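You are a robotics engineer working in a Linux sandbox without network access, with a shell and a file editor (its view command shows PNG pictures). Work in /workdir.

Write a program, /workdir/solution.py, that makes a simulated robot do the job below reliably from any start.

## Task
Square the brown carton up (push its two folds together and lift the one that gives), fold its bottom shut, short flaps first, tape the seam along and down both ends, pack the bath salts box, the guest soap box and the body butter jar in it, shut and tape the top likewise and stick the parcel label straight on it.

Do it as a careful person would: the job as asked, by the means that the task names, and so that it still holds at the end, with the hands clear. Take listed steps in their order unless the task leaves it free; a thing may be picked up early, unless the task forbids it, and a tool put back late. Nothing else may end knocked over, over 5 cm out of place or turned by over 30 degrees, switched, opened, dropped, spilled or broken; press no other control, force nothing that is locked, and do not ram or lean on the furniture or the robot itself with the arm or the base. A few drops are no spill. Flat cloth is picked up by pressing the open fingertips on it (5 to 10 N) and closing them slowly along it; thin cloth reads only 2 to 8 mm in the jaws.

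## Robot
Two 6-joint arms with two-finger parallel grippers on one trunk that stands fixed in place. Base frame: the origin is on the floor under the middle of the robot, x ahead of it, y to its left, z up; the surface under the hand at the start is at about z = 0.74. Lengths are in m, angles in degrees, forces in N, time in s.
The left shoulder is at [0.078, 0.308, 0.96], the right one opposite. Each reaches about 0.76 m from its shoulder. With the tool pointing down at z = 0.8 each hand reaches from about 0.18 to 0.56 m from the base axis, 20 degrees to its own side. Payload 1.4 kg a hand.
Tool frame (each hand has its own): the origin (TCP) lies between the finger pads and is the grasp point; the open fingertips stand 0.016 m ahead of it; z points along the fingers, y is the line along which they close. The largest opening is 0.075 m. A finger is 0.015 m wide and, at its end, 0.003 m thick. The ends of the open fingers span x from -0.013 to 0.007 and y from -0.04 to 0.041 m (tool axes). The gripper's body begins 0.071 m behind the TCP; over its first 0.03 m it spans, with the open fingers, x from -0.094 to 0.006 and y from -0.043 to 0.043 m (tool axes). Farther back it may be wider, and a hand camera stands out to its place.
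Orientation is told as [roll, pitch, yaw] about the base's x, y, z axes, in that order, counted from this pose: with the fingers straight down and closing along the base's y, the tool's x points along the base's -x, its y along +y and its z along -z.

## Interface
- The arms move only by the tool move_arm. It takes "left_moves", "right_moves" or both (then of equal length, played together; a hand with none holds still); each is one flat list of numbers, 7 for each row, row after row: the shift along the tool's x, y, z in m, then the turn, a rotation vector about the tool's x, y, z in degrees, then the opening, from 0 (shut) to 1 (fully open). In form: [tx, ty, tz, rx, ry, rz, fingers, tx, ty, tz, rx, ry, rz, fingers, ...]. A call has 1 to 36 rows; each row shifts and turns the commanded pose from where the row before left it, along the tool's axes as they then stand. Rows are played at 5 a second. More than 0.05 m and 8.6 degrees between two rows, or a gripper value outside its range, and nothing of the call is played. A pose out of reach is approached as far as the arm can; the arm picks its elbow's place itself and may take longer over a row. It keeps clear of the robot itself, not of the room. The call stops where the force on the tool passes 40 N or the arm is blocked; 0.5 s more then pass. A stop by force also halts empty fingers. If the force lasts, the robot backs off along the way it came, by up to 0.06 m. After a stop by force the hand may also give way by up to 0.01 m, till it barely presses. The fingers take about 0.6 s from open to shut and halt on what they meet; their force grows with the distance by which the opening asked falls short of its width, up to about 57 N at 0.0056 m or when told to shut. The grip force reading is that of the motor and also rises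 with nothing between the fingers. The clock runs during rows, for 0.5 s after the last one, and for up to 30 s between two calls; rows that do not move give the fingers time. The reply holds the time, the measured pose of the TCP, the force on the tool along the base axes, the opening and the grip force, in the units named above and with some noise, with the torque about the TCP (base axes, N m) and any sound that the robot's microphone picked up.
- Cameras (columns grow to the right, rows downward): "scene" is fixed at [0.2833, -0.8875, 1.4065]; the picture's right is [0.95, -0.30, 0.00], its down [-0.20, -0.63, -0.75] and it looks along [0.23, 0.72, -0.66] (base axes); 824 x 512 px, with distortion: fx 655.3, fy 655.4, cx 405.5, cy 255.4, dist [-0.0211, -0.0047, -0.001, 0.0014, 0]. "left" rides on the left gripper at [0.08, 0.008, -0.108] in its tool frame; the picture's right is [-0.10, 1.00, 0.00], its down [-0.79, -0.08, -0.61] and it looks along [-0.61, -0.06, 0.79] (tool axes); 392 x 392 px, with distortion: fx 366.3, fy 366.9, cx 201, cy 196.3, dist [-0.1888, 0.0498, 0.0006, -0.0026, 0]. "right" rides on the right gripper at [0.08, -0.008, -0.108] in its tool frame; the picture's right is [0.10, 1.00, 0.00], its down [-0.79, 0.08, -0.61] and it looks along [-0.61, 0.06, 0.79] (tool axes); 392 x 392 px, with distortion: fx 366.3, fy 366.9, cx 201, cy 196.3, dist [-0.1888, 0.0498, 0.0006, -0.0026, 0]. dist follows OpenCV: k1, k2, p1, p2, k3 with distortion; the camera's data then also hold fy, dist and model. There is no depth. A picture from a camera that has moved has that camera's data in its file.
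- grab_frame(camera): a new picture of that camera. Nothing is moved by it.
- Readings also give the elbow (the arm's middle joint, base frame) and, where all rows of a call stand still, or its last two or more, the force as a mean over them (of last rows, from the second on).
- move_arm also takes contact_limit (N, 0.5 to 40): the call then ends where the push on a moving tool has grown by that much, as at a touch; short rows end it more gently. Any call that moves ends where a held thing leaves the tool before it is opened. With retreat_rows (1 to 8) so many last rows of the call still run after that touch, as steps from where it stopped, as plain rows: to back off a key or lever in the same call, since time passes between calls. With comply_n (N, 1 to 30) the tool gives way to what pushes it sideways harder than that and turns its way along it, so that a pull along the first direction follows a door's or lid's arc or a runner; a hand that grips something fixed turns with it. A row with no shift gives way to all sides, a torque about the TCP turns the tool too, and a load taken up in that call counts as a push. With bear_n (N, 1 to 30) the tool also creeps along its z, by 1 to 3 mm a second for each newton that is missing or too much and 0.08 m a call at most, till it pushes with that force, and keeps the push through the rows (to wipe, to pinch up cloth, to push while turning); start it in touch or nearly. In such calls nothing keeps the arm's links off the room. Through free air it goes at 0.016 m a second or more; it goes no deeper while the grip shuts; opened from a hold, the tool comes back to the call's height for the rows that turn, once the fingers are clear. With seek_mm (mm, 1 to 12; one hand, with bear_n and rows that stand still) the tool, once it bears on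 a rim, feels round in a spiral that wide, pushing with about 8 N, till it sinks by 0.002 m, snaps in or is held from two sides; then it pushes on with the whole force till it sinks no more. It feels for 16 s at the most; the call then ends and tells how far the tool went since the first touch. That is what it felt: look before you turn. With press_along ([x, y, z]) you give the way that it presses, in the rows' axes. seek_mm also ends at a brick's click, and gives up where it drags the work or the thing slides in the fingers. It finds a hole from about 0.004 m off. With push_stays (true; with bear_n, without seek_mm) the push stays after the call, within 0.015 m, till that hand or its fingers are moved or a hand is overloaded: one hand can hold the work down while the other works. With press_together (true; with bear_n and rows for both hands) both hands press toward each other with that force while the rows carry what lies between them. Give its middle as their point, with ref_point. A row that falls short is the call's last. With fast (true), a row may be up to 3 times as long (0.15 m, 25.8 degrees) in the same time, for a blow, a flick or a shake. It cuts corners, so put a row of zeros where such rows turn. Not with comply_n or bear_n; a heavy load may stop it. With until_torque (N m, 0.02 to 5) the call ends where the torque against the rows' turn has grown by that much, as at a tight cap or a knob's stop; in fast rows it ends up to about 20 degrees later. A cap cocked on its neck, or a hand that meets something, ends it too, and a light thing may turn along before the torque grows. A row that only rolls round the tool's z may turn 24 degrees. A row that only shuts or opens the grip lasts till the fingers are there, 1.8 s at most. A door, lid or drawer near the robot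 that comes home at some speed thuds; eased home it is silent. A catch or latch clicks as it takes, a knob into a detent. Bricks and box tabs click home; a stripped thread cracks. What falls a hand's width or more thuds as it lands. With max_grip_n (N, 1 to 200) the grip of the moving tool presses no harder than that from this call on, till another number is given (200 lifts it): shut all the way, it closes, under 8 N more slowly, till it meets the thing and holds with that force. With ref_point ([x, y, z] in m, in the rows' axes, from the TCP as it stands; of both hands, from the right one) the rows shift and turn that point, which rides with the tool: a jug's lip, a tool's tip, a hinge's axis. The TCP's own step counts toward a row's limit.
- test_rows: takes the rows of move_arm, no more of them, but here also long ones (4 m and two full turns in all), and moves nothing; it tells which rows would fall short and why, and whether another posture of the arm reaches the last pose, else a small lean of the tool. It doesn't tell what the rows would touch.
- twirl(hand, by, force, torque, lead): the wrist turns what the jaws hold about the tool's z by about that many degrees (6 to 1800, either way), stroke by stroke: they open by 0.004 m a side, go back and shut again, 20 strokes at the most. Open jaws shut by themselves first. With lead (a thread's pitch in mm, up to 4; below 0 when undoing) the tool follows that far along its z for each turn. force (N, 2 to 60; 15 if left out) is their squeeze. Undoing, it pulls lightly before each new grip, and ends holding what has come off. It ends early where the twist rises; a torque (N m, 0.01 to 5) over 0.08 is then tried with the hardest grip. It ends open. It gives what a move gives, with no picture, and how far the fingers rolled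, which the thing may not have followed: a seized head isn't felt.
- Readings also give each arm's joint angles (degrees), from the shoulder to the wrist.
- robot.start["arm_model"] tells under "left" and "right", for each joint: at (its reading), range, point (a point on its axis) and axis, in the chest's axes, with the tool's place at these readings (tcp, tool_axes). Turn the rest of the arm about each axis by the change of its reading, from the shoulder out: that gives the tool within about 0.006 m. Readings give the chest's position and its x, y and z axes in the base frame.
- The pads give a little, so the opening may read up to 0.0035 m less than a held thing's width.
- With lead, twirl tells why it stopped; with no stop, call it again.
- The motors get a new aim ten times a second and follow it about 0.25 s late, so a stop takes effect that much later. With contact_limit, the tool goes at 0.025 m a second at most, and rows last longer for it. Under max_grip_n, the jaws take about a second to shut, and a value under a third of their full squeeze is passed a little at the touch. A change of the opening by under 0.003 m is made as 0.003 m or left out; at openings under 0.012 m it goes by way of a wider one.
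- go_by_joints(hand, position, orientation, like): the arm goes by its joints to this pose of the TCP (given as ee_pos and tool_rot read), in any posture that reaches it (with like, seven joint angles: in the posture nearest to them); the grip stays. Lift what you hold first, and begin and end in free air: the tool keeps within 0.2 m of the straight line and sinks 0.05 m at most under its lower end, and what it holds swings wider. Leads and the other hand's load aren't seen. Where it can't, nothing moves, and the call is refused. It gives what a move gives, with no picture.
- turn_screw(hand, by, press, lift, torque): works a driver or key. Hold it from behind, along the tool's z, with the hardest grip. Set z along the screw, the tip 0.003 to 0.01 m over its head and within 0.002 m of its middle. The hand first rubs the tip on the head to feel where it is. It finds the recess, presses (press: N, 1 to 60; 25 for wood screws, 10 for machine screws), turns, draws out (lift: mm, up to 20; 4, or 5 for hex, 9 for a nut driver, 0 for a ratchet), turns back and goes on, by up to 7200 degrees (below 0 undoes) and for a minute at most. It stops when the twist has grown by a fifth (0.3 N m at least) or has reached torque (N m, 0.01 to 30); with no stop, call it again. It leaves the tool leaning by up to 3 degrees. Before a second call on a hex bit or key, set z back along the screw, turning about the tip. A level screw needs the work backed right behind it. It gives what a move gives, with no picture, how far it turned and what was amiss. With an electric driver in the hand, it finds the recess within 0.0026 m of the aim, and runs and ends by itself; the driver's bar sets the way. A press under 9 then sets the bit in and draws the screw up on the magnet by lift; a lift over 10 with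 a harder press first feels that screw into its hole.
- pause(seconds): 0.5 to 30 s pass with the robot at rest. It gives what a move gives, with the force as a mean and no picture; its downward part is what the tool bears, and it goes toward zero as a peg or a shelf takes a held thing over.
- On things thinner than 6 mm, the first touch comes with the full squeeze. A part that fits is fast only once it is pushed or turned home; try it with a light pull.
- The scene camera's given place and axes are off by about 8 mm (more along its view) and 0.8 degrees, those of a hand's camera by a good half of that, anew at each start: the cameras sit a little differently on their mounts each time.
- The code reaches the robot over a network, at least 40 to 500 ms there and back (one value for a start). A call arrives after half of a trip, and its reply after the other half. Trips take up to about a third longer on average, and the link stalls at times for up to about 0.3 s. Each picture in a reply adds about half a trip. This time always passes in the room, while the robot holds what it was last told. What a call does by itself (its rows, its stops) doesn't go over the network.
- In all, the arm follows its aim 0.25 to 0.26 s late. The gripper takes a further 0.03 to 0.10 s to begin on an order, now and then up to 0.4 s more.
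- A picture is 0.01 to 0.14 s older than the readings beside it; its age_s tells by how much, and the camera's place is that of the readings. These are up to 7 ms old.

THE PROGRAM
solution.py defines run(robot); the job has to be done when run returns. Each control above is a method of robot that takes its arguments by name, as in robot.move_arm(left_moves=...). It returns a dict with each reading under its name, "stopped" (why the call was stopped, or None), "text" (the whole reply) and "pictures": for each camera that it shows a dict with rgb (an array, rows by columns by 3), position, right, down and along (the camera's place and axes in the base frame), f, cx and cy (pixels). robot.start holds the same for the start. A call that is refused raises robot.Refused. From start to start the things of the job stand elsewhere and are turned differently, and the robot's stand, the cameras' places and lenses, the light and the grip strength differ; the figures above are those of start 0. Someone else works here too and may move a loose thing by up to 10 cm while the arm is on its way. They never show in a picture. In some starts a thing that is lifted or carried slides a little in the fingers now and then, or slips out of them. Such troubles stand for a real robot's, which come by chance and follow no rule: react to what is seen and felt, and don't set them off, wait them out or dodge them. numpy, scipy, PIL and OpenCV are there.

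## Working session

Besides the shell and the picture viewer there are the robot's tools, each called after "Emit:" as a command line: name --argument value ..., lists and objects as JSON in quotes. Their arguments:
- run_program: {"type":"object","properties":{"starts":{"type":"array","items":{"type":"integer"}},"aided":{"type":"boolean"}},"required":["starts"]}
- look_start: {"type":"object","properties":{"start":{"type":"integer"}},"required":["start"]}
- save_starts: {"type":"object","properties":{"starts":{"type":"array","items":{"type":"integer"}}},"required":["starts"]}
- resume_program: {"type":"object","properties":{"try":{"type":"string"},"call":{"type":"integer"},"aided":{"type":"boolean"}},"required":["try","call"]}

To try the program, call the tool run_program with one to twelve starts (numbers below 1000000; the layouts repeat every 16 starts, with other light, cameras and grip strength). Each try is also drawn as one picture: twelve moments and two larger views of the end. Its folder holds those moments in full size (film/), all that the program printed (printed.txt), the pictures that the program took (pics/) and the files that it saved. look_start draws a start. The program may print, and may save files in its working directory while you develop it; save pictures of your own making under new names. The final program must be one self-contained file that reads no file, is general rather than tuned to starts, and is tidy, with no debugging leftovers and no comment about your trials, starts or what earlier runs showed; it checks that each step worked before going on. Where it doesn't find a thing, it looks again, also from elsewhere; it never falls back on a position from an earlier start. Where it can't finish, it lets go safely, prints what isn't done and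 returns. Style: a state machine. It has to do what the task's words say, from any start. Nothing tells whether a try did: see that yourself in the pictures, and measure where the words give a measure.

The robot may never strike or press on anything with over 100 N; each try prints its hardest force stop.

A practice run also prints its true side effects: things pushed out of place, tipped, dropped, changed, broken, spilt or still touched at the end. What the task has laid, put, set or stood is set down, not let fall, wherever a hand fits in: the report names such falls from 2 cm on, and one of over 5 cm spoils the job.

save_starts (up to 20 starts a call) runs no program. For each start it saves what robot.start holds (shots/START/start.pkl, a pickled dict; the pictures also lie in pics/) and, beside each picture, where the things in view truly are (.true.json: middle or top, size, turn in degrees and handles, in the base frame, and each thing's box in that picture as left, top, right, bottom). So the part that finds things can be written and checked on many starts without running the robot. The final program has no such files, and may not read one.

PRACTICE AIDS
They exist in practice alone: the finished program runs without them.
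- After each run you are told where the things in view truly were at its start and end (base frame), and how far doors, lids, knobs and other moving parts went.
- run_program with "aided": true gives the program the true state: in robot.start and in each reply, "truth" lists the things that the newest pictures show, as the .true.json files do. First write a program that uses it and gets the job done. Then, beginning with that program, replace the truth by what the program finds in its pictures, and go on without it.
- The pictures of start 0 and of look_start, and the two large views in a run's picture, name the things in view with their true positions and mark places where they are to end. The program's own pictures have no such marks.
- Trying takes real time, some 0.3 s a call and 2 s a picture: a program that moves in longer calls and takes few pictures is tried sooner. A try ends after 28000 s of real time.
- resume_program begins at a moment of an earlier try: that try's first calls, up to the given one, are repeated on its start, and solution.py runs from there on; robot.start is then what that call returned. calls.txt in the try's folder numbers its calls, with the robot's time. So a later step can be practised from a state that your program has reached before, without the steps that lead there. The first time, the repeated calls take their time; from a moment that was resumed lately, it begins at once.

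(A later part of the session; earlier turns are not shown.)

View /workdir/runs/126_start65/film.png

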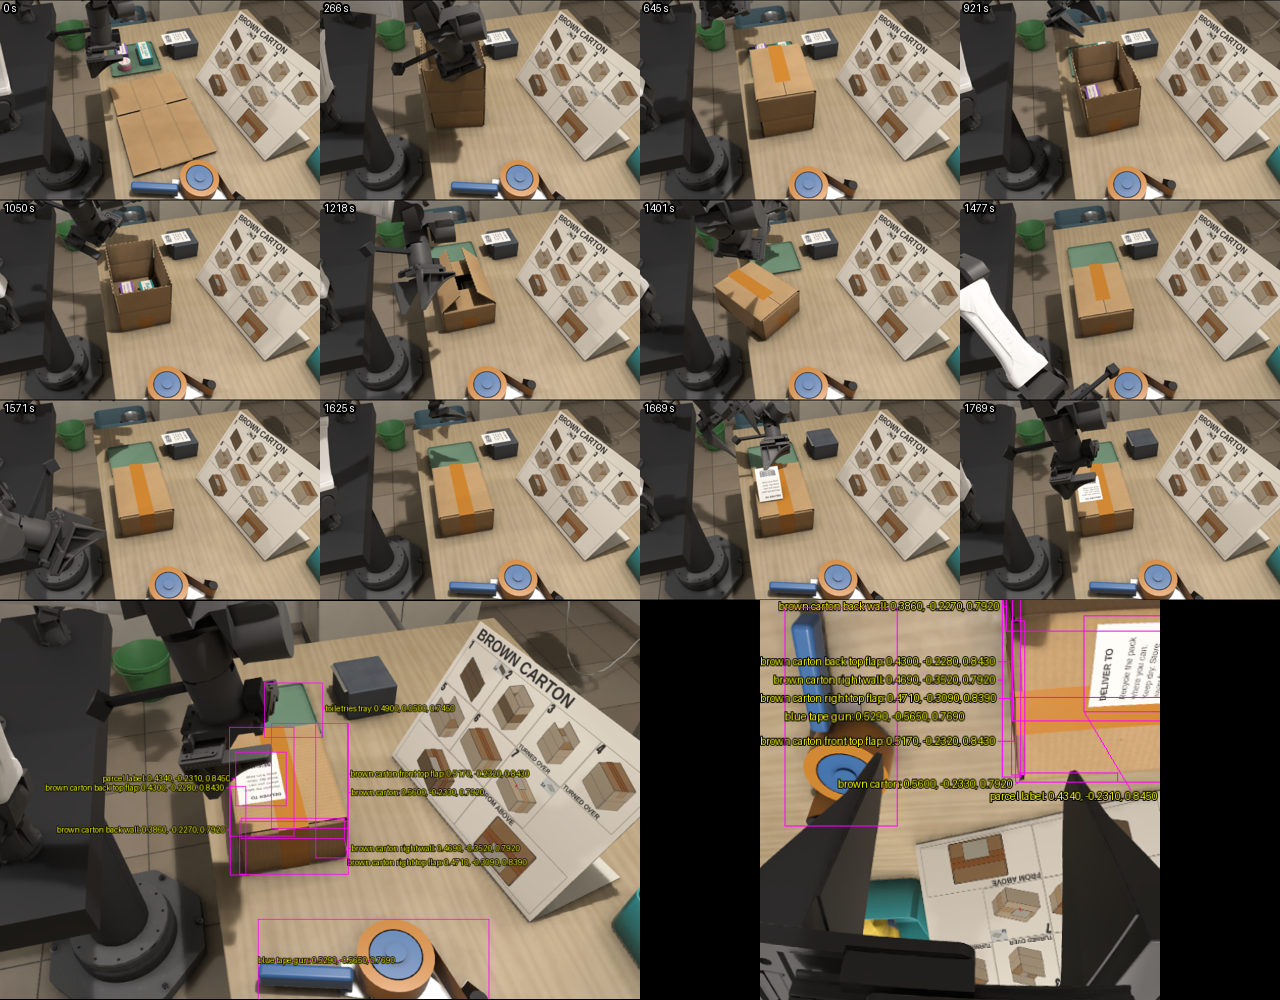

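```bash
cd /workdir && sed -n 652,696p runs/126_start65/log.txt | cut -c1-200; cat p/h_square.py | sed -n '/^def shift/,$p'
```

```text
== spin 779 t=1328
#780 L(367,378,1007)e(3,-4,-2)f(6,2,3)w75 up(471,-213,-90,90)(90,90,90,90) t90 z792 
#781 R(602,-302,884)e(9,4,4)f(-5,0,0)w0 up(471,-213,-90,90)(90,90,90,90) t90 z792 
#782 L(354,-123,876)e(-4,0,-1)f(0,0,4)w0 up(471,-213,-90,90)(90,90,90,90) t90 z792 
#784 L(358,-122,878)e(1,1,0)f(0,0,3)w0 R(590,-305,878)e(-3,0,-2)f(11,0,0)w0 up(471,-213,-90,90)(90,90,90,90) t90 z792 
CONFIRM up(473,-214,-90,91)(90,90,90,90) 134 94 0.68 miss(2,-1,0,1)(0,0,0,0)
#789 L(365,-119,814)e(1,3,-3)f(-1,-1,2)w0 R(581,-305,823)e(-4,1,3)f(1,0,2)w0 up(471,-213,-90,90)(90,90,90,90) t90 z792 
#791 L(364,-121,815)e(-1,2,-3)f(0,1,-1)w0 R(589,-306,820)e(3,0,1)f(-13,0,-1)w0 up(471,-213,-90,90)(90,90,90,90) t90 z792 
#792 L(576,-168,821)e(5,3,3)f(-2,4,2)w0 R(343,-304,817)e(-2,-3,-1)f(5,-4,0)w0 up(455,-234,-12,90)(90,90,90,90) t-90 z792 
#793 L(582,-144,887)e(3,-2,-1)f(11,-8,-1)w0 R(338,-333,885)e(0,-2,-3)f(0,0,-3)w0 up(455,-234,-12,90)(90,90,90,90) t-90 z792 
== judge 793 t=1359
#794 R(338,-192,1060)e(4,-1,-2)f(0,1,-3)w75 up(455,-234,-12,90)(90,90,90,90) t-90 z792 
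#795 L(363,-78,1068)e(4,-2,-4)f(9,-4,3)w75 up(455,-234,-12,90)(90,90,90,90) t-90 z792 
CARTON up(456,-234,-11,90)(90,90,90,90) 291 0.78 miss(0,0,0,0)(0,0,0,0)
== spin 799 t=1366
#800 L(365,376,1008)e(1,-5,-1)f(5,1,2)w75 up(455,-234,-12,90)(90,90,90,90) t-90 z792 
#801 R(598,-317,882)e(2,3,2)f(-10,0,-2)w0 up(455,-234,-12,90)(90,90,90,90) t-90 z792 
#802 L(318,-149,878)e(-3,0,0)f(0,-1,2)w0 up(455,-234,-12,90)(90,90,90,90) t-90 z792 
#804 L(322,-147,878)e(1,1,0)f(-1,0,4)w0 R(591,-319,874)e(-4,1,-6)f(12,-1,1)w0 up(455,-234,-12,90)(90,90,90,90) t-90 z792 
CONFIRM up(457,-236,-11,89)(90,90,90,90) 134 90 0.68 miss(2,-2,1,-1)(0,0,0,0)
#809 L(326,-146,816)e(-2,3,-2)f(-1,-1,2)w0 R(587,-320,818)e(-2,-1,-1)f(-10,0,-1)w0 up(455,-234,-12,90)(90,90,90,90) t-90 z792 
#811 L(328,-149,817)e(0,0,-1)f(0,0,3)w0 R(586,-319,815)e(-3,-1,-4)f(9,0,0)w0 up(455,-234,-12,90)(90,90,90,90) t-90 z792 
#812 L(521,-109,819)e(4,0,1)f(-8,4,2)w0 R(399,-364,815)e(-3,0,-3)f(6,-1,1)w0 up(381,-217,-56,90)(90,90,90,90) t-90 z792 
#813 L(521,-80,883)e(5,0,-5)f(-1,0,-4)w0 R(402,-394,882)e(0,0,-6)f(1,0,-3)w0 up(381,-217,-56,90)(90,90,90,90) t-90 z792 
== judge 813 t=1393
#814 R(410,-263,1105)e(1,-5,-5)f(0,-1,-3)w75 up(381,-217,-56,90)(90,90,90,90) t-90 z792 
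#815 L(430,-51,1011)e(1,-2,-3)f(1,-1,1)w75 up(381,-217,-56,90)(90,90,90,90) t-90 z792 
DOUBT up(371,-217,-65,94)(90,90,90,90) -64 0.27
CARTON up(381,-217,-55,91)(90,90,90,90) 288 0.76 miss(0,-1,0,0)(0,0,0,0)
== shift 819 t=1401
#820 R(362,-378,1008)e(-2,4,0)f(0,-2,2)w75 up(381,-217,-56,90)(90,90,90,90) t-90 z792 
#821 L(288,-79,900)e(-6,3,-6)f(4,-3,-2)w0 up(381,-217,-56,90)(90,90,90,90) t-90 z792 
#822 R(481,-352,909)e(2,-4,1)f(-9,3,-2)w0 up(381,-217,-56,90)(90,90,90,90) t-90 z792 
#824 L(294,-81,905)e(-1,0,-1)f(1,1,-3)w0 R(479,-348,909)e(0,0,0)f(1,0,2)w0 up(381,-217,-56,90)(90,90,90,90) t-90 z792 
CONFIRM up(382,-218,-56,90)(90,90,90,90) 196 155 0.74 miss(1,-2,0,0)(0,0,0,0)
#829 L(305,-98,806)e(-1,0,1)f(-3,2,3)w0 R(466,-334,806)e(-2,-2,-1)f(-10,3,1)w0 up(381,-217,-56,90)(90,90,90,90) t-90 z792 
#831 L(307,-99,808)e(1,-2,2)f(0,1,1)w0 R(468,-332,807)e(1,0,-1)f(0,0,1)w0 up(381,-217,-56,90)(90,90,90,90) t-90 z792 
#832 L(320,-113,812)e(-16,13,-22)f(-8,12,4)w0 R(461,-316,804)e(22,-18,-22)f(11,-10,2)w0 up(382,-216,-55,90)(90,90,90,90) t-90 z792 
gap -0.0035106065131098527
#833 L(371,-108,812)e(-9,12,-16)f(-10,11,1)w0 R(472,-334,803)e(23,-21,-21)f(-8,-4,1)w0 up(414,-222,-66,89)(90,90,90,90) t-90 z792 
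#834 L(423,-108,812)e(-1,11,-11)f(-10,12,1)w0 R(468,-351,803)e(11,-23,-20)f(10,-13,2)w0 up(439,-229,-80,90)(90,90,90,90) t-90 z792 
#835 L(476,-114,812)e(10,9,-7)f(-10,13,1)w0 R(465,-360,803)e(1,-21,-18)f(-1,-7,-1)w0 up(464,-235,-93,89)(90,90,90,90) t-90 z792 
#836 L(467,-92,804)e(2,0,-2)f(11,-5,-2)w0 R(467,-375,808)e(2,0,1)f(-10,7,1)w0 up(464,-234,-93,90)(90,90,90,90) t-90 z792 
#837 L(473,-61,913)e(8,-4,-3)f(2,-1,-3)w0 R(462,-410,914)e(-3,1,-3)f(1,-1,-1)w0 up(464,-234,-93,90)(90,90,90,90) t-90 z792 
== judge 837 t=1439
def shift(bench, place, yaw=-90):
    """Slide the standing carton, once it is braced by a shut end or by its folded flaps."""
    carton = bench.carton
    axle, move, turn = carton.middle + 0.015 * UP, on_table(place) - carton.place, wrap(yaw - carton.yaw)
    way = [(axle + share * move, carton.yaw + share * turn, 0) for share in (0.33, 0.67, 1)]
    carry(bench, axle, way, 11 if carton.lower else 6)
    bench.carton = Carton(*place, yaw, carton.skew, carton.flaps, carton.lower)


def turn_over(bench, place):
    """Bring the taped end down. Lifted off its centre of mass, the carton rolls over by its own weight."""
    carton = bench.carton
    back, low, top, landing = (0.036, 0.0, 0.147, 0.087) if carton.lying else (0.016, 0.027, 0.165, 0.08)
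    axle = carton.middle - back * heading(carton.yaw + 90) - low * UP
    end = on_table(place) + [0 if carton.lying else back, 0, 0]
    hanging = end + [-0.06, 0, top]
    carry(bench, axle, [((axle + hanging) / 2, carton.yaw, 0), (hanging, -90, 5), (end + [-0.04, 0, 0.125], -90, 0),
                        (end + [-0.015, 0, 0.105], -90, 0), (end + landing * UP, -90, 0)], 13)
    bench.carton = Carton(*place, -90, lower=90)
```

```bash
cd /workdir && grep -n "^def spin" -A32 p/*.py | cut -d- -f3- ; for d in runs/12[4-6]*; do awk -v d=$d '/^== spin/{s=1} /^CARTON/{if(s){printf "%s ", $2; s=0}} END{print d}' $d/log.txt | sed 's/(90,90,90,90)//g; s/up//g; s/,9[01])/)/g; s/,89)/)/g'; done
```

```text
p/j_tape.py:199:def spin(bench, place):
    """Two fingertips on opposite walls, at opposite ends, turn the shut carton clockwise by about a quarter."""
    hands, carton, boxes = bench.hands, bench.carton, bench.boxes('carton')
    left, right, bulk = hands.left, hands.right, carton.bulk()
    crosswise = abs(wrap(carton.yaw, 180)) > 55
    length, width = (LONG / 2, SHORT / 2) if crosswise else (SHORT / 2, LONG / 2)
    start = 90 + wrap(carton.yaw + 90 * crosswise, 180)
    turn = SPIN * crosswise - start

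    def tip(arm, share, gap, lift=0.0):
        middle, yaw = carton.rim + share * (on_table(place) - carton.place), start + share * turn
        point = middle + arm.side * ((length - 0.028) * heading(yaw) + (width + CARD + gap) * heading(yaw + 90))
        body = Box(bulk.centre + middle - carton.rim, rot(share * turn * UP) @ bulk.axes, bulk.half)
        if arm is right:
            wish, offset, other = aim(-UP, x=heading(yaw + 90)), FLAT_SIDE, None
        else:
            wish, offset = aim(heading(yaw / 3 - 68) - 0.8 * UP, x=-UP), TIP
            other = right.balls(tip(right, share, gap, lift * share))
        return arm.fit([point + (lift - 0.025) * UP], wish, offset, boxes=boxes + [body], other=other, gap=0.008)[0]

    for arm in (right, left):
        hands.travel(arm, [tip(arm, 0, 0.025, 0.06)], bench.boxes())
    bench.confirm_carton(left, right)
    hands.move(tip(left, 0, 0.018), tip(right, 0, 0.018))
    hands.settle(left, right)
    hands.move(*([tip(arm, share, 0) for share in np.linspace(0, 1, 10)] for arm in (left, right)), step=0.012)
    hands.move(*([tip(arm, 1, 0.018), tip(arm, 1, 0.03, 0.07)] for arm in (left, right)), step=0.02)
    bench.carton = Carton(*place, wrap(carton.yaw + turn + 60, 180) - 60, 90, carton.flaps, carton.lower)


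legs(475,-294,-12) legs(472,-289,-94) (440,-281,-13) (451,-292,-86) runs/124_start44
legs(488,-288,-13) legs(495,-289,-92) (488,-286,-12) (484,-289,-87) runs/125_start45
legs(452,-412,-2) legs(453,-412,-3) runs/125_start46
legs(463,-234,-14) legs(470,-233,-94) (463,-232,-12) (459,-232,-88) runs/125_start47
legs(477,-235,-13) legs(482,-237,-92) (470,-230,-12) (471,-235,-86) runs/125_start48
legs(463,-237,-14) legs(482,-240,-93) (458,-236,-14) (457,-237,-91) runs/125_start49
legs(470,-188,-14) legs(461,-186,-93) (457,-188,-13,87) (448,-188,-87) runs/125_start50
legs(452,-200,-15) legs(460,-200,-94) (459,-202,-14) (444,-201,-87) runs/125_start51
legs(448,-177,-14) legs(475,-181,-92) (471,-177,-13) (475,-177,-87) runs/125_start53
legs(457,-206,-16) legs(464,-205,-94) (454,-205,-16) (450,-205,-90) runs/125_start55
legs(470,-186,-15) legs(487,-188,-91) (464,-186,-15) (465,-186,-92) runs/125_start59
legs(451,-289,-13) legs(464,-290,-95) (453,-286,-11) (447,-289,-88) runs/126_start60
legs(492,-294,-13) legs(517,-293,-96) (492,-292,-13) (476,-288,-90) runs/126_start61
legs(464,-231,-14) legs(471,-232,-93) (462,-228,-13) (458,-233,-86) runs/126_start62
legs(451,-232,-13) legs(467,-238,-91) (453,-232,-12) (452,-235,-89) runs/126_start63
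legs(485,-238,-15) legs(484,-239,-91) (479,-235,-12) (463,-237,-83) runs/126_start64
legs(462,-235,-14) legs(467,-235,-93) (456,-234,-11) (381,-217,-55) runs/126_start65
legs(463,-187,-16) legs(466,-191,-93) (459,-186,-14) (461,-188,-89) runs/126_start66
legs(459,-206,-18) legs(469,-204,-95) (447,-201,-14) (454,-204,-88) runs/126_start67
legs(447,-136,-13) legs(468,-134,-91) (444,-134,-12) (455,-133,-88) runs/126_start68
legs(461,-191,-16) legs(475,-193,-93) (474,-192,-14) (461,-191,-88) runs/126_start75
```

```bash
cd /workdir && for f in runs/*/log.txt; do grep -H "^PRINT.*left the tool" $f | sed 's/\/log.txt:PRINT//; s/: the held.*//; s/runs\///'; done | tail -50 | awk '{print $1,$2,$6,$7}' | tr '\n' ';'; echo; cat p/j_tape.py | sed -n 1,197p
```

```text
106_start4 far_flap: 2 (right;109_start8 tape: 4 (right;111_start11 tape: 5 (right;111_start11 tape: 22 (right;111_start14 pack: 5 (right;111_start14 tape: 4 (right;111_start14 tape: 26 (right;111_start6 pack: 6 (right;116_start15 t_x: 4 (right;116_start15 tape: 4 (right;118_start17 tape: 4 (right;118_start17 return_gun: 4 (right;118_start25 recover: 21 (right;118_start26 tape: 4 (right;118_start29 tape: 4 (right;122_start22 pack: 4 (left;122_start22 tape: 4 (right;122_start25 tape: 4 (right;122_start26 tape: 24 (right;122_start26 tape: 4 (right;125_start53 tape: 1 (right;126_start62 pack: 4 (left;126_start64 tape: 4 (right;126_start68 pack: 3 (left;
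# ---------------------------------------------------------------- taping

GUN_BALLS = np.array([(0.11, 0.015, 0, 0.05), (*HUB, 0.06), (0.18, -0.015, 0, 0.03), (*ROLLER, 0.028),
                      (-0.05, 0, 0, 0.022)])
GUN_WEIGHT, ROLLER_PRESS = 6.0, 8.0
TIPPED = [rot([angle, 0, 0]) @ STANCES['gun'][stance] for angle, stance in ((0, 0), (-15, 2), (50, 2), (-50, 3))]
SPIN = -15


def gun_grip(backward, slant=22, stance=0):
    """The tool's pose in the gun's axes. Taping needs the backward grip, with the camera toward the roller."""
    axes, along = STANCES['gun'][stance], 0.04 if not stance else 0.025 if backward else 0.008
    wish = aim([sind(slant), 0, -cosd(slant)], x=[1 if backward else -1, 0, 0])
    return [along, 0, 0] - 0.003 * axes[2], axes.T @ wish


def handle_width(grip):
    return np.abs(grip[1][:, 1]) @ [0, 0.022, 0.036]


def on_gun(place, turn, grip, tilt=0, height=0.0, gap=None):
    """The hand's pose with this grip on the gun as it rests at the place; with a gap, the fingers are open."""
    axes = rot(place[2] * UP) @ rot([tilt, 0, 0]) @ turn
    handle = on_table(place, resting_height('gun', turn) + 0.0003 * abs(tilt) + height)
    return handle + axes @ grip[0], axes @ grip[1], (handle_width(grip) + gap) / 0.075 if gap else 0.0


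def gun_ease(bench, place, turn, grip, tilts=(0, -10, 10, -20, 20)):
    """The margin with which the hand comes to this grip, and how far it tilts about a level handle for that."""
    body = BODIES['gun'].moved(resting_height('gun', turn) * UP, turn).moved(on_table(place), rot(place[2] * UP))
    boxes = bench.boxes('gun') + body.solids

    def ease(tilt):
        p, R, opening = on_gun(place, turn, grip, tilt, 0, 0.03)
        hand = hand_balls(opening) + [0, 0, 0, -0.004]
        margins = bench.hands.right.margin(p + np.outer((0, 0.08), UP), R, hand, boxes)
        return min(0.015, *margins) - 0.0005 * abs(tilt)

    return max((ease(tilt), tilt) for tilt in (tilts if turn[2, 2] > 0.99 else [0]))


def pick_gun(bench, grip, tilt=0):
    hands, right = bench.hands, bench.hands.right
    at = functools.partial(on_gun, bench.places['gun'], STANCES['gun'][bench.stances['gun']], grip, tilt)
    hands.travel(right, [at(0.09, 0.03), at(0.05, 0.03)], bench.boxes())
    hands.settle(right)
    bench.confirm('gun', right)
    hands.move(right=at(0, 0.03), step=0.015)
    hands.move(right=at(), max_grip_n=200)
    log('gunwidth', right.width)
    if not -0.005 < right.width - handle_width(grip) < 0.005 + 0.0005 * abs(tilt):
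        bench.fallen.add('gun')
        raise Trouble("the gun's handle is not between the fingers")
    right.load = np.column_stack([(GUN_BALLS[:, :3] - grip[0]) @ grip[1], GUN_BALLS[:, 3]])
    right.weight, right.holds, bench.grip = GUN_WEIGHT, ('gun', bench.places.pop('gun')), grip
    hands.move(right=at(0.06), step=0.015)


def put_gun(bench, place, turn=TIPPED[0]):
    hands, right = bench.hands, bench.hands.right
    at = functools.partial(on_gun, place, turn, bench.grip, gun_ease(bench, place, turn, bench.grip)[1])
    hands.travel(right, [at(0.06)], bench.boxes())
    hands.settle(right)
    hands.move(right=[at(0.02), at(0.002)], step=0.008)
    right.load, right.weight, right.holds = right.load[:0], 0.0, None
    bench.places['gun'], bench.stances['gun'], bench.grip = place, 0, None
    if turn[2, 2] < 0.99:
        bench.fallen.add('gun')
    p, R, opening = at(0, 0.03)
    away = [(p - 0.05 * R[:, 2] + lift * UP, R, opening) for lift in (0, 0.045)]
    hands.move(right=[(p, R, 0.0)] * 2 + [(p, R, opening)] * 3 + away)


def gun_rests(bench, yaws):
    """Places for the gun next to its own, well within reach."""
    x, y = gun_hub(bench.homes['gun'])
    return [gun_place(max(min(x - 0.02, 0.47), bench.homes['tray'][0] - 0.04), max(y, -0.655), yaw) for yaw in yaws]


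def gun_rest(bench):
    """The place next to its own where the gun can best be taken with the backward grip."""
    def lacks(place, height):
        p, R, _ = on_gun(place - [0, 0, 4], TIPPED[0], gun_grip(True), 0, height)
        return bench.hands.right.lacks(p, R, hand_balls(0.7, False), []).sum()

    return min(gun_rests(bench, range(0, 61, 3)),
               key=lambda place: 0.1 * abs(place[2] - bench.homes['gun'][2]) + lacks(place, 0) + lacks(place, 0.09))


def move_gun(bench, goal):
    """Lay the gun as near the goal as the hand reaches, and give that place. One that lies wrong is only tipped."""
    place, stance = bench.places['gun'], bench.stances['gun']
    turn, tipped, options = STANCES['gun'][stance], TIPPED[stance], []
    if stance:
        goals = [(2e-5 * abs(rest[2] - 20), rest) for rest in gun_rests(bench, range(-150, 136, 15))]
    else:
        goals = zip(np.linspace(0, 0.05, 6), np.linspace(goal, gun_rest(bench), 6))
    grips = [(1e-4 * abs(slant - 22), gun_grip(backward, slant, stance))
             for backward in (False, True) for slant in range(-38, 53, 10)]
    picks = [(cost, grip, *gun_ease(bench, place, turn, grip)) for cost, grip in grips]
    for (goal_cost, goal), (grip_cost, grip, ease, tilt) in itertools.product(goals, picks):
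        if ease > -0.02 and (ease := min(ease, gun_ease(bench, goal, tipped, grip)[0])) > -0.02:
            options.append((ease - goal_cost - grip_cost, goal, grip, tilt))
    if not options:
        raise Trouble('the gun is out of reach')
    ease, goal, grip, tilt = max(options, key=lambda option: option[0])
    log('move_gun', stance, round(ease * 1000), tilt, I(rotvec(DOWN @ turn @ grip[1])), I(goal * [1000, 1000, 1]))
    pick_gun(bench, grip, tilt)
    put_gun(bench, goal, tipped)
    return goal


def gun_is_ready(bench):
    """Whether the gun lies right for the grip that taping needs."""
    place = bench.places['gun']
    least = -0.01 if norm((place - gun_rest(bench)) * [1, 1, 0.003]) < 0.025 else 0.008
    return not bench.stances['gun'] and gun_ease(bench, place, TIPPED[0], gun_grip(True), [0])[0] > least


def at_seam(bench, along, height, lean, force=np.zeros(3), aside=0.0):
    """The hand's pose with the gun's roller at this place in the seam's plane, pushing with this force."""
    carton, (p, R) = bench.carton, bench.grip
    axes = aim(-carton.v, x=-sind(lean) * carton.u - cosd(lean) * UP)
    pose = carton.rim + along * carton.u + aside * carton.v + height * UP + axes @ (p - ROLLER), axes @ R, 0.0
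    return bench.hands.right.pressing(pose, force, (ROLLER - p) @ R)


def bring_gun(bench):
    bench.hands.travel(bench.hands.right, [at_seam(bench, 0.19, 0.0, 40)], bench.boxes())
    bench.hands.settle(bench.hands.right)


def roller_aside(bench, views):
    """How far beside its reckoned place the pictures show the roller. A gun that has slid has to be taken anew."""
    right, carton, (p, R) = bench.hands.right, bench.carton, bench.grip

    def axes(sag):
        return right.R @ R.T @ rot([0, sag, 0])

    def make(x):
        return BODIES['gun'].moved(right.p - axes(x[2]) @ p + [*x[:2], 0], axes(x[2]))

    sags = [[sag] for sag in range(-9, 37, 3)]
    (x, y, sag), share, _ = locate(make, views, np.zeros(2), 0.008, sags, (0.004, 0.004, 10), 0.004, carton.panels())
    aside = ((axes(sag) - axes(0)) @ (ROLLER - p) + [x, y, 0]) @ carton.v
    log('INHAND', round(sag, 1), round(aside * 1000), round(share, 2))
    if abs(sag) > 9 and share > 0.45:
        bench.grip = p, rot([0, -sag, 0]) @ R
        raise Trouble('the gun has slid in the fingers')
    return 0.8 * aside * (share > 0.6)


def lay_strip(bench, aside):
    """Roll the tape up the right end, over the edge and along the seam past its middle; there the blade cuts it.

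    The soft wrist makes the roller jump as it passes the edge, so it is eased over and then brought back to the edge.
    """
    hands, right, carton = bench.hands, bench.hands.right, bench.carton
    wall, top, low = LONG / 2 + CARD + ROLLER_RADIUS, CARD / 2 + ROLLER_RADIUS, -0.05 if carton.lower else -0.06
    offset = np.array([0, -aside])

    def roll(along, height, lean, push=0.0, press=0.0, veer=0.0):
        """Gives where the roller has got to."""
        force = -push * carton.u - press * UP
        hands.move(right=at_seam(bench, along + offset[0], height, lean, force, offset[1] + veer), step=0.007, turn=4)
        roller = (right.tip((ROLLER - bench.grip[0]) @ bench.grip[1]) - carton.rim) @ carton.axes
        offset[1] -= 0.5 * (roller[1] + aside) * (max(push, press) > 5)
        log('   roller', I(roller * 1000), true_roller(bench), round(press, 1))
        return roller

    hands.move(right=[at_seam(bench, wall + gap, low, 45, aside=-aside) for gap in (0.04, 0.015)], step=0.02)
    hands.settle(right)
    offset[0] = np.clip(roll(wall, low, 45, 6.5)[0] - wall, -0.012, 0.012)
    for height in (-0.035, -0.015):
        roll(wall, height, 44, 6)
    for height in np.arange(-0.004, 0.025, 0.004):
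        passed = wall + offset[0] - roll(wall, height, 42, 4.5)[0]
        if passed > 0.014:
            break
    if passed < 0.005:
        raise Trouble('the roller does not pass the edge')
    roll(0.108, top, 38, 0, 2)
    press = 7
    for along, lean in ((0.108, 32), (0.1, 28), (0.08, 25), (0.04, 22), (0, 20), (-0.04, 20)):
        if roll(along, top, lean, along < 0.1, press, -0.004 * (along >= 0.1))[2] < top - 0.012:
            raise Trouble('the roller has slipped off the edge')
        press = np.clip(press + 0.7 * (ROLLER_PRESS - GUN_WEIGHT - right.force[2]), 7, 14)
    hands.move(right=[at_seam(bench, along, top + height, lean) for along, height, lean in
                      ((-0.045, 0.012, 35), (-0.05, 0.035, 55), (-0.04, 0.1, 45))], step=0.012, turn=5)
    bench.carton = Carton(*carton.place[:2], carton.yaw, 90, [90] * 4, carton.lower)


def let_go(bench):
    """The left hand leaves the flaps to the tape."""
    left = bench.hands.left
    bench.hands.move(left.backed(0.03 * UP - 0.01 * bench.carton.u, 0.09 * UP - 0.05 * bench.carton.u))
```

```bash
cd /workdir && grep -n "CONFIRM gun\|SEE gun\|move_gun\|^PRINT" runs/126_start60/log.txt | cut -c1-120; grep -h "^PRINT.*been moved" runs/1[0-2]*/log.txt | sort | uniq -c; grep -l "^PRINT.*been moved" runs/1[0-2]*/log.txt | tr '\n' ' '; grep -h "^PRINT" runs/12[2-6]*/log.txt | cut -c1-70 | sed 's/row [0-9]*/row N/' | sort | uniq -c | sort -rn
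```

```text
163:SEE gun 0 (0,0,0) [0.96 1.  ] miss(-1,-1,1) tilt0
164:move_gun 0 0 -20 (0,-22,0) (367,-730,24)
168:CONFIRM gun (-5,0,0) [0.89 1.  ] miss(-6,-1,0) tilt0
179:SEE gun 0 (5,-6,2) [0.99 1.  ] miss(1,-2,1) tilt0
180:move_gun 0 6 -10 (0,-22,0) (367,-730,24)
183:CONFIRM gun (-2,-4,1) [0.88 1.  ] miss(-2,-6,1) tilt0
194:SEE gun 0 (-1,-5,-1) [0.94 1.  ] miss(-1,1,0) tilt0
198:CONFIRM gun (-1,-2,1) [0.93 0.89] miss(-2,-1,1) tilt0
299:SEE gun 0 (1,-2,1) [0.98 1.  ] miss(1,-1,0) tilt0
300:move_gun 0 10 0 (0,-52,0) (367,-730,24)
304:CONFIRM gun (-23,-12,1) [0.84 0.86] miss(-23,-13,1) tilt0
305:PRINT tape: the gun has been moved
319:SEE gun 0 (23,12,-1) [0.99 1.  ] miss(0,-1,0) tilt0
320:move_gun 0 10 0 (0,-52,0) (367,-730,24)
324:CONFIRM gun (-2,0,0) [0.87 0.97] miss(-2,-1,0) tilt0
335:SEE gun 0 (-1,-2,0) [0.99 1.  ] miss(0,-2,1) tilt0
338:CONFIRM gun (-1,-1,0) [0.91 0.89] miss(-1,-2,1) tilt0
533:PRINT short_flaps: the short flaps jam
642:SEE gun 0 (0,1,0) [0.93 1.  ] miss(0,0,0) tilt0
646:CONFIRM gun (-3,4,-1) [0.87 0.89] miss(-3,4,-1) tilt0
744:SEE gun 0 (1,-1,1) [0.94 1.  ] miss(1,-1,1) tilt0
748:CONFIRM gun (-4,4,-1) [0.9  0.89] miss(-3,2,0) tilt0
812:SEE gun 0 (-1,-1,0) [0.92 1.  ] miss(0,-1,0) tilt0
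813:move_gun 0 0 -10 (0,-22,0) (395,-762,26)
817:CONFIRM gun (-5,-2,0) [0.87 1.  ] miss(-5,-3,0) tilt0
828:SEE gun 0 (5,5,-6) [0.93 1.  ] miss(-1,1,-1) tilt0
      3 PRINT label: the label has been moved
      2 PRINT pack: the jar has been moved
      2 PRINT pack: the salts has been moved
      1 PRINT pack: the soap has been moved
      2 PRINT tape: the gun has been moved
runs/101_start13/log.txt runs/102_start9/log.txt runs/109_start8/log.txt runs/111_start4/log.txt runs/118_start27/log.txt runs/122_start29/log.txt runs/126_start60/log.txt       5 PRINT tape: stopped in row N (right hand): the held thing left the too
      5 PRINT short_flaps: the short flaps jam
      3 PRINT pack: stopped in row N (left hand): the held thing left the tool
      2 PRINT tape: the gun has been moved
      1 PRINT tape: the gun is out of reach
      1 PRINT tape: stopped in row N (right hand): the held thing left the to
      1 PRINT tape: a long flap has escaped the fingers
      1 PRINT stand: stopped in row N (right hand): the force on the tool pas
      1 PRINT spin: stopped in row N (left hand): the arm was blocked; the com
      1 PRINT spin: stopped in row N (left hand): the arm was blocked; the co
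      1 PRINT spin: a pose was out of reach
      1 PRINT shift: stopped in row N (left hand): the force on the tool passe
      1 PRINT pack: the jar has been moved
      1 PRINT far_flap: the long flap is not between the fingers
```

```bash
cd /workdir && cat p/i_flaps.py
```

```text
# ---------------------------------------------------------------- folding the four flaps

def long_flaps(carton):
    """Room that the hands leave to the long flaps while these stand."""
    return [Box(carton.rim + side * 0.1 * carton.slant, carton.axes, [0.12, 0.017, 0.088]) for side in (-1, 1)]


def crease_short_flaps(bench):
    """Both hands push the short flaps in past level, which also squares the tube; they stay partly folded."""
    hands, carton = bench.hands, bench.carton
    u, v, boxes, opening = carton.u, carton.v, bench.boxes('carton') + long_flaps(carton), 0.6

    def path(arm, angles, lift=0.0):
        s = -arm.side
        points = [carton.rim + s * (0.122 - 0.062 * sind(a)) * u - 0.003 * v + (0.062 * cosd(a) + lift) * UP
                  for a in angles]
        return arm.fit(points, aim(0.35 * v - 0.45 * s * u - UP, -u), pad(opening, -s), opening, boxes, gap=0.008)

    for arm, flap in ((hands.left, 3), (hands.right, 1)):
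        start = [carton.flaps[flap] - 20]
        hands.travel(arm, path(arm, start, 0.05) + path(arm, start), bench.boxes())
    bench.confirm_carton(hands.left, hands.right)
    for angles in ((0, 15, 30), (45, 60), (75, 90), (100, 110)):
        if angles[0] > min(carton.flaps[[1, 3]]) - 35:
            hands.move(path(hands.left, angles), path(hands.right, angles), step=0.01)
            log('lag', *(round(1000 * norm(arm.p - arm.goal[0])) for arm in (hands.left, hands.right)))
            if max(norm(arm.p - arm.goal[0]) for arm in (hands.left, hands.right)) > 0.024:
                raise Trouble('the short flaps jam')
    hands.wait(2)
    hands.move(*(path(arm, (90, 70, 50)) + path(arm, [30], 0.04) for arm in (hands.left, hands.right)))
    carton.skew, carton.flaps[[1, 3]] = 90, 60


def fold_far_flap(bench):
    """With both short flaps held down, the right hand bends the far flap over them; the left hand then takes over.

    The flap is as long as the fingers, so they shut at a lean and drawn back, else its edge catches in the palm.
    """
    hands, carton = bench.hands, bench.carton
    left, right, u, v = hands.left, hands.right, carton.u, carton.v
    hinge, boxes = carton.rim + SHORT / 2 * carton.slant + 0.068 * u, bench.boxes('carton')

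    def straddle(lean, before, back=0.0, opening=1.0):
        R = aim(sind(lean) * v - cosd(lean) * UP, x=u)
        return hinge - before * v - 0.004 * UP - R @ (pad(opening, 1) + [0, 0, back]), R, opening

    def pinch(lean, opening, back=0.012):
        R = aim(sind(lean) * v - cosd(lean) * UP, x=u)
        return hinge + 0.002 * (UP + v) - back * R[:, 2], R, opening

    lean = next((lean for lean in range(20, 40) if right.can(*straddle(lean, 0.01, 0.1), boxes)), 40)
    log('lean', lean)
    steps = ((0.1, 0.1), (0.075, 0.05), (0.065, -0.004))
    press = left.fit([carton.rim - along * u - 0.015 * v + height * UP for along, height in steps],
                     aim(u + 0.2 * v - UP, v), boxes=boxes + long_flaps(carton),
                     other=right.balls(straddle(lean, 0.02)))
    hands.travel(left, press[:1], bench.boxes())
    bench.confirm_carton(left)
    hands.move(press[1:], step=0.02)
    hands.settle(left)
    hands.travel(right, [straddle(lean, 0, 0.1)], boxes + carton.panels())
    bench.confirm_carton(right)
    hands.move(right=[straddle(lean, 0.01, 0.05), straddle(lean, 0.02)], step=0.015)
    hands.move(right=straddle(40, 0.008), turn=5)
    bend = [right.pressing(straddle(lean, 0.003, 0, opening), -force * (UP + 0.3 * v))
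            for lean, opening, force in ((40, 0.85, 1), (40, 0.7, 2.5), (40, 0.55, 3), (50, 0.55, 2.5))]
    for pose in bend + [pinch(50, opening, 0.018) for opening in (0.5, 0.3, 0.15, 0, 0)]:
        with contextlib.suppress(Slipped):
            hands.move(right=pose, turn=4)
    if right.width > 0.012:
        raise Trouble('the fingers do not shut on the far flap')
    hands.move(right=pinch(50, 0))
    hands.move(left.backed(0.05 * UP - 0.02 * u, 0.12 * UP - 0.08 * u))
    miss, along = right.p - right.goal[0], right.R[:, 2]
    place = carton.place + miss - along * miss[2] / along[2]
    bench.carton = Carton(*place[:2], carton.yaw, carton.skew, (0, 88, 50, 88), carton.lower)
    turn_flat(bench, 2, release=[pinch(50, 0.6)] * 2 + [pinch(48, 0.6, 0.06), pinch(42, 0.6, 0.12)])


def on_long_flap(carton, flap, angle, slant, opening=0.0, back=0.0):
    """The left hand's pose with its fingers round the left edge of a long flap that is folded by this angle."""
    middle, axes, _, depth = carton.wall(flap)
    outward = (axes @ rot([angle, 0, 0]))[:, 2]
    R = aim(cosd(slant) * carton.u - sind(slant) * outward, x=-outward)
    point = middle + depth / 2 * UP + 0.058 * outward - (LONG / 2 - 0.027) * carton.u
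    return point - R @ (TIP + [0, 0, back]), R, opening


def pinch_long_flap(bench, flap, later, alone=True):
    """Take a long flap by its left edge. Gives the fingers' slant, which suits the later angles of the flap too."""
    hands, left, carton, boxes = bench.hands, bench.hands.left, bench.carton, bench.boxes('carton')
    start, opening = carton.flaps[flap], 0.8 if alone else 0.5

    def lack(slant):
        poses = [on_long_flap(carton, flap, angle, slant) for angle in later]
        poses.append(on_long_flap(carton, flap, start, slant, back=0.05))
        return sum(left.lacks(p, R, left.shape(0.5), boxes).sum() for p, R, _ in poses) + 0.1 * abs(slant - 15)

    slant = min(range(0, 46, 5), key=lack)
    hands.travel(left, [on_long_flap(carton, flap, start, slant, opening, 0.05)], boxes + carton.panels())
    (bench.confirm_carton if alone else hands.settle)(left)
    hands.move(on_long_flap(carton, flap, start, slant, opening), step=0.015)
    hands.move((None, None, 0.0), max_grip_n=200)
    if not 0.001 < left.width < 0.008:
        raise Trouble('the long flap is not between the fingers')
    return slant


def lead(bench, way, dislikes, lift=0.0, press=0.0):
    """Pinch a handy, little disliked flap from above and take it along as it is in the cartons of the way."""
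    hands, carton, boxes = bench.hands, bench.carton, bench.boxes('carton')

    def pinch(each, flap, slant, side, opening=0.0, back=0.0):
        along, _, outward = (each.wall(flap)[1] @ rot([each.flaps[flap], 0, 0])).T
        R = aim(sind(slant) * along - cosd(slant) * outward, x=side * along)
        return each.on_flap(flap, each.flaps[flap], FLAP - 0.03 + back) - R @ TIP, R, opening

    def ease(choice):
        arm, flap, slant, side = choice
        hand = hand_balls(0.6, False)
        margins = [arm.margin(*pinch(each, flap, slant, side, 0, back)[:2], hand, boxes + each.panels())
                   for each in way[::2] for back in (0, 0.05)]
        return min(0.025, *margins) - 0.0001 * abs(slant) - dislikes[flap]

    arm, *grip = max(itertools.product((hands.left, hands.right), dislikes, range(-45, 46, 15), (1, -1)), key=ease)
    log('lead', arm.name, grip, round(1000 * ease((arm, *grip))))
    if ease((arm, *grip)) < -0.03:
        raise Trouble('no flap is within reach')
    hands.travel(arm, [pinch(carton, *grip, 0.6, 0.05)], boxes + carton.panels())
    bench.confirm_carton(arm)
    hands.go(arm, pinch(carton, *grip, 0.6), step=0.015)
    hands.go(arm, (None, None, 0.0), max_grip_n=200)
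    if not 0.001 < arm.width < 0.008:
        raise Trouble('the flap is not between the fingers')
    hands.go(arm, [arm.pressing(pinch(each, *grip, 0, lift), -press * UP) for each in way], step=0.012, turn=4)
    hands.go(arm, pinch(way[-1], *grip))
    bench.carton = way[-1]
    hands.settle(arm)
    hands.go(arm, [pinch(way[-1], *grip, 0.6, back) for back in (0, 0, 0.05)], step=0.015)


def tow(bench, way):
    """The right hand's open fingertips push the far flap from inside, to where it is in the cartons of the way."""
    hands, right, carton = bench.hands, bench.hands.right, bench.carton

    def behind(each, gap=0.0, lift=0.0):
        point = each.on_flap(2, each.flaps[2], FLAP - 0.025) - (CARD + gap) * each.v + lift * UP
        return right.fit([point], aim(0.5 * each.v - UP, -each.u), np.array([-0.012, 0, 0.014]), 0.8,
                         bench.boxes('carton') + each.panels(), gap=0.008)[0]

    hands.travel(right, [behind(carton, 0.025, 0.06)], bench.boxes())
    bench.confirm_carton(right)
    hands.move(right=behind(carton, 0.02), step=0.015)
    hands.settle(right)
    hands.move(right=[behind(each) for each in way], step=0.008, turn=4)
    hands.settle(right)
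    hands.move(right=[behind(way[-1], 0.025), behind(way[-1], 0.03, 0.06)], step=0.015)
    bench.carton, right.idle = way[-1], True


def drag(bench, place):
    """Slide the open tube by the flap that faces its way; between two hands it would fold up."""
    carton = bench.carton
    move, turn = np.append(place - carton.place[:2], 0), wrap(-90 - carton.yaw, 180)
    away = move[0] > 0.012 and carton.flaps[2] < 15 and abs(turn) < 30
    if away:
        move[1] = np.clip(move[1], -0.25 * move[0], 0.25 * move[0])
    way = [Carton(*(carton.place + s * move)[:2], carton.yaw + s * turn, carton.skew, carton.flaps, carton.lower)
           for s in np.linspace(0, 1, 5)]
    if away:
        tow(bench, way)
    else:
        dislikes = {flap: 0.003 * (flap % 2) + 0.1 * abs(move @ carton.wall(flap)[1][:, 0]) for flap in range(4)}
        lead(bench, way, dislikes, lift=0.006)


def spread(bench, flap):
    """Bend a long flap outward, as the short ones jam on it if it leans in at all."""
    carton = bench.carton
    folds = [np.where(np.arange(4) == flap, angle, carton.flaps) for angle in (carton.flaps[flap], -12, -23, -23, -5)]
    way = [Carton(*carton.place[:2], carton.yaw, carton.skew, flaps, carton.lower) for flaps in folds]
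    if flap == 2:
        tow(bench, way)
    else:
        lead(bench, way, {flap: 0}, press=6)


def turn_flat(bench, flap, release=None):
    """The left hand pinches a long flap, turns it almost flat about its crease and lets it spring back."""
    hands, left, carton, start = bench.hands, bench.hands.left, bench.carton, bench.carton.flaps[flap]
    slant = pinch_long_flap(bench, flap, np.linspace(start, 85, 7), alone=not release)

    def pinch(angle, press=0.0, opening=0.0, back=0.0):
        return left.pressing(on_long_flap(carton, flap, angle, slant, opening, back), -press * UP)

    hands.move(pinch(start, 5))
    if release:
        hands.move(right=release)
    for angle in np.linspace(start, 86, 2 + int(86 - start) // 12)[1:]:
        hands.move(pinch(angle, 5), turn=5)
    hands.wait(2)
    hands.move([pinch(angle, (angle - 46) / 6) for angle in (70, 58, 46)])
    hands.move([pinch(46, 0, 0.4, back) for back in (0, 0, 0.05)], step=0.015)
    carton.flaps[flap] = 46


def hold_shut(bench):
    """The left hand's open fingers press both creased long flaps flat and stay on them. Gives pictures of that."""
    hands, left, carton, boxes = bench.hands, bench.hands.left, bench.carton, bench.boxes('carton')

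    def fork(height, force=0.0):
        between = FLAP / 2 * (sind(carton.flaps[0]) - sind(carton.flaps[2])) * (height > 0.04)
        point = carton.rim - 0.08 * carton.u + between * carton.v + height * UP
        pose, = left.fit([point], aim(carton.u - UP, carton.v), TIP, 1.0, boxes)
        return left.pressing(pose, -force * UP)

    hands.travel(left, [fork(0.11)], boxes + carton.panels())
    bench.confirm_carton(left)
    hands.move(fork(0.08), step=0.008)
    hands.settle(left)
    for height, force in ((0.073, 0), (0.066, 0), (0.059, 0), (0.05, 0), (0.04, 1), (0.03, 2), (0.018, 6),
                          (0.005, 10), (0.002, 16)):
        hands.move(fork(height, force), step=0.008)
    views = bench.eyes.glance(left)
    seen, support, share = find_carton(views, carton, 0.04, (-6, 0, 6))
    log('HELD', cstr(seen), round(support), round(share, 2), true_miss(bench, 'carton', seen))
    flat = Carton(*seen.place[:2], seen.yaw, seen.skew, [88] * 4, seen.lower)
    gain = sum(view.support(seen.shape()) - view.support(flat.shape()) for view in views)
    if not carton.shut and share > 0.6 and support > 150 and gain > 45 and min(seen.flaps[[0, 2]]) < 70:
        raise Trouble('a long flap has escaped the fingers')
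    return views
```

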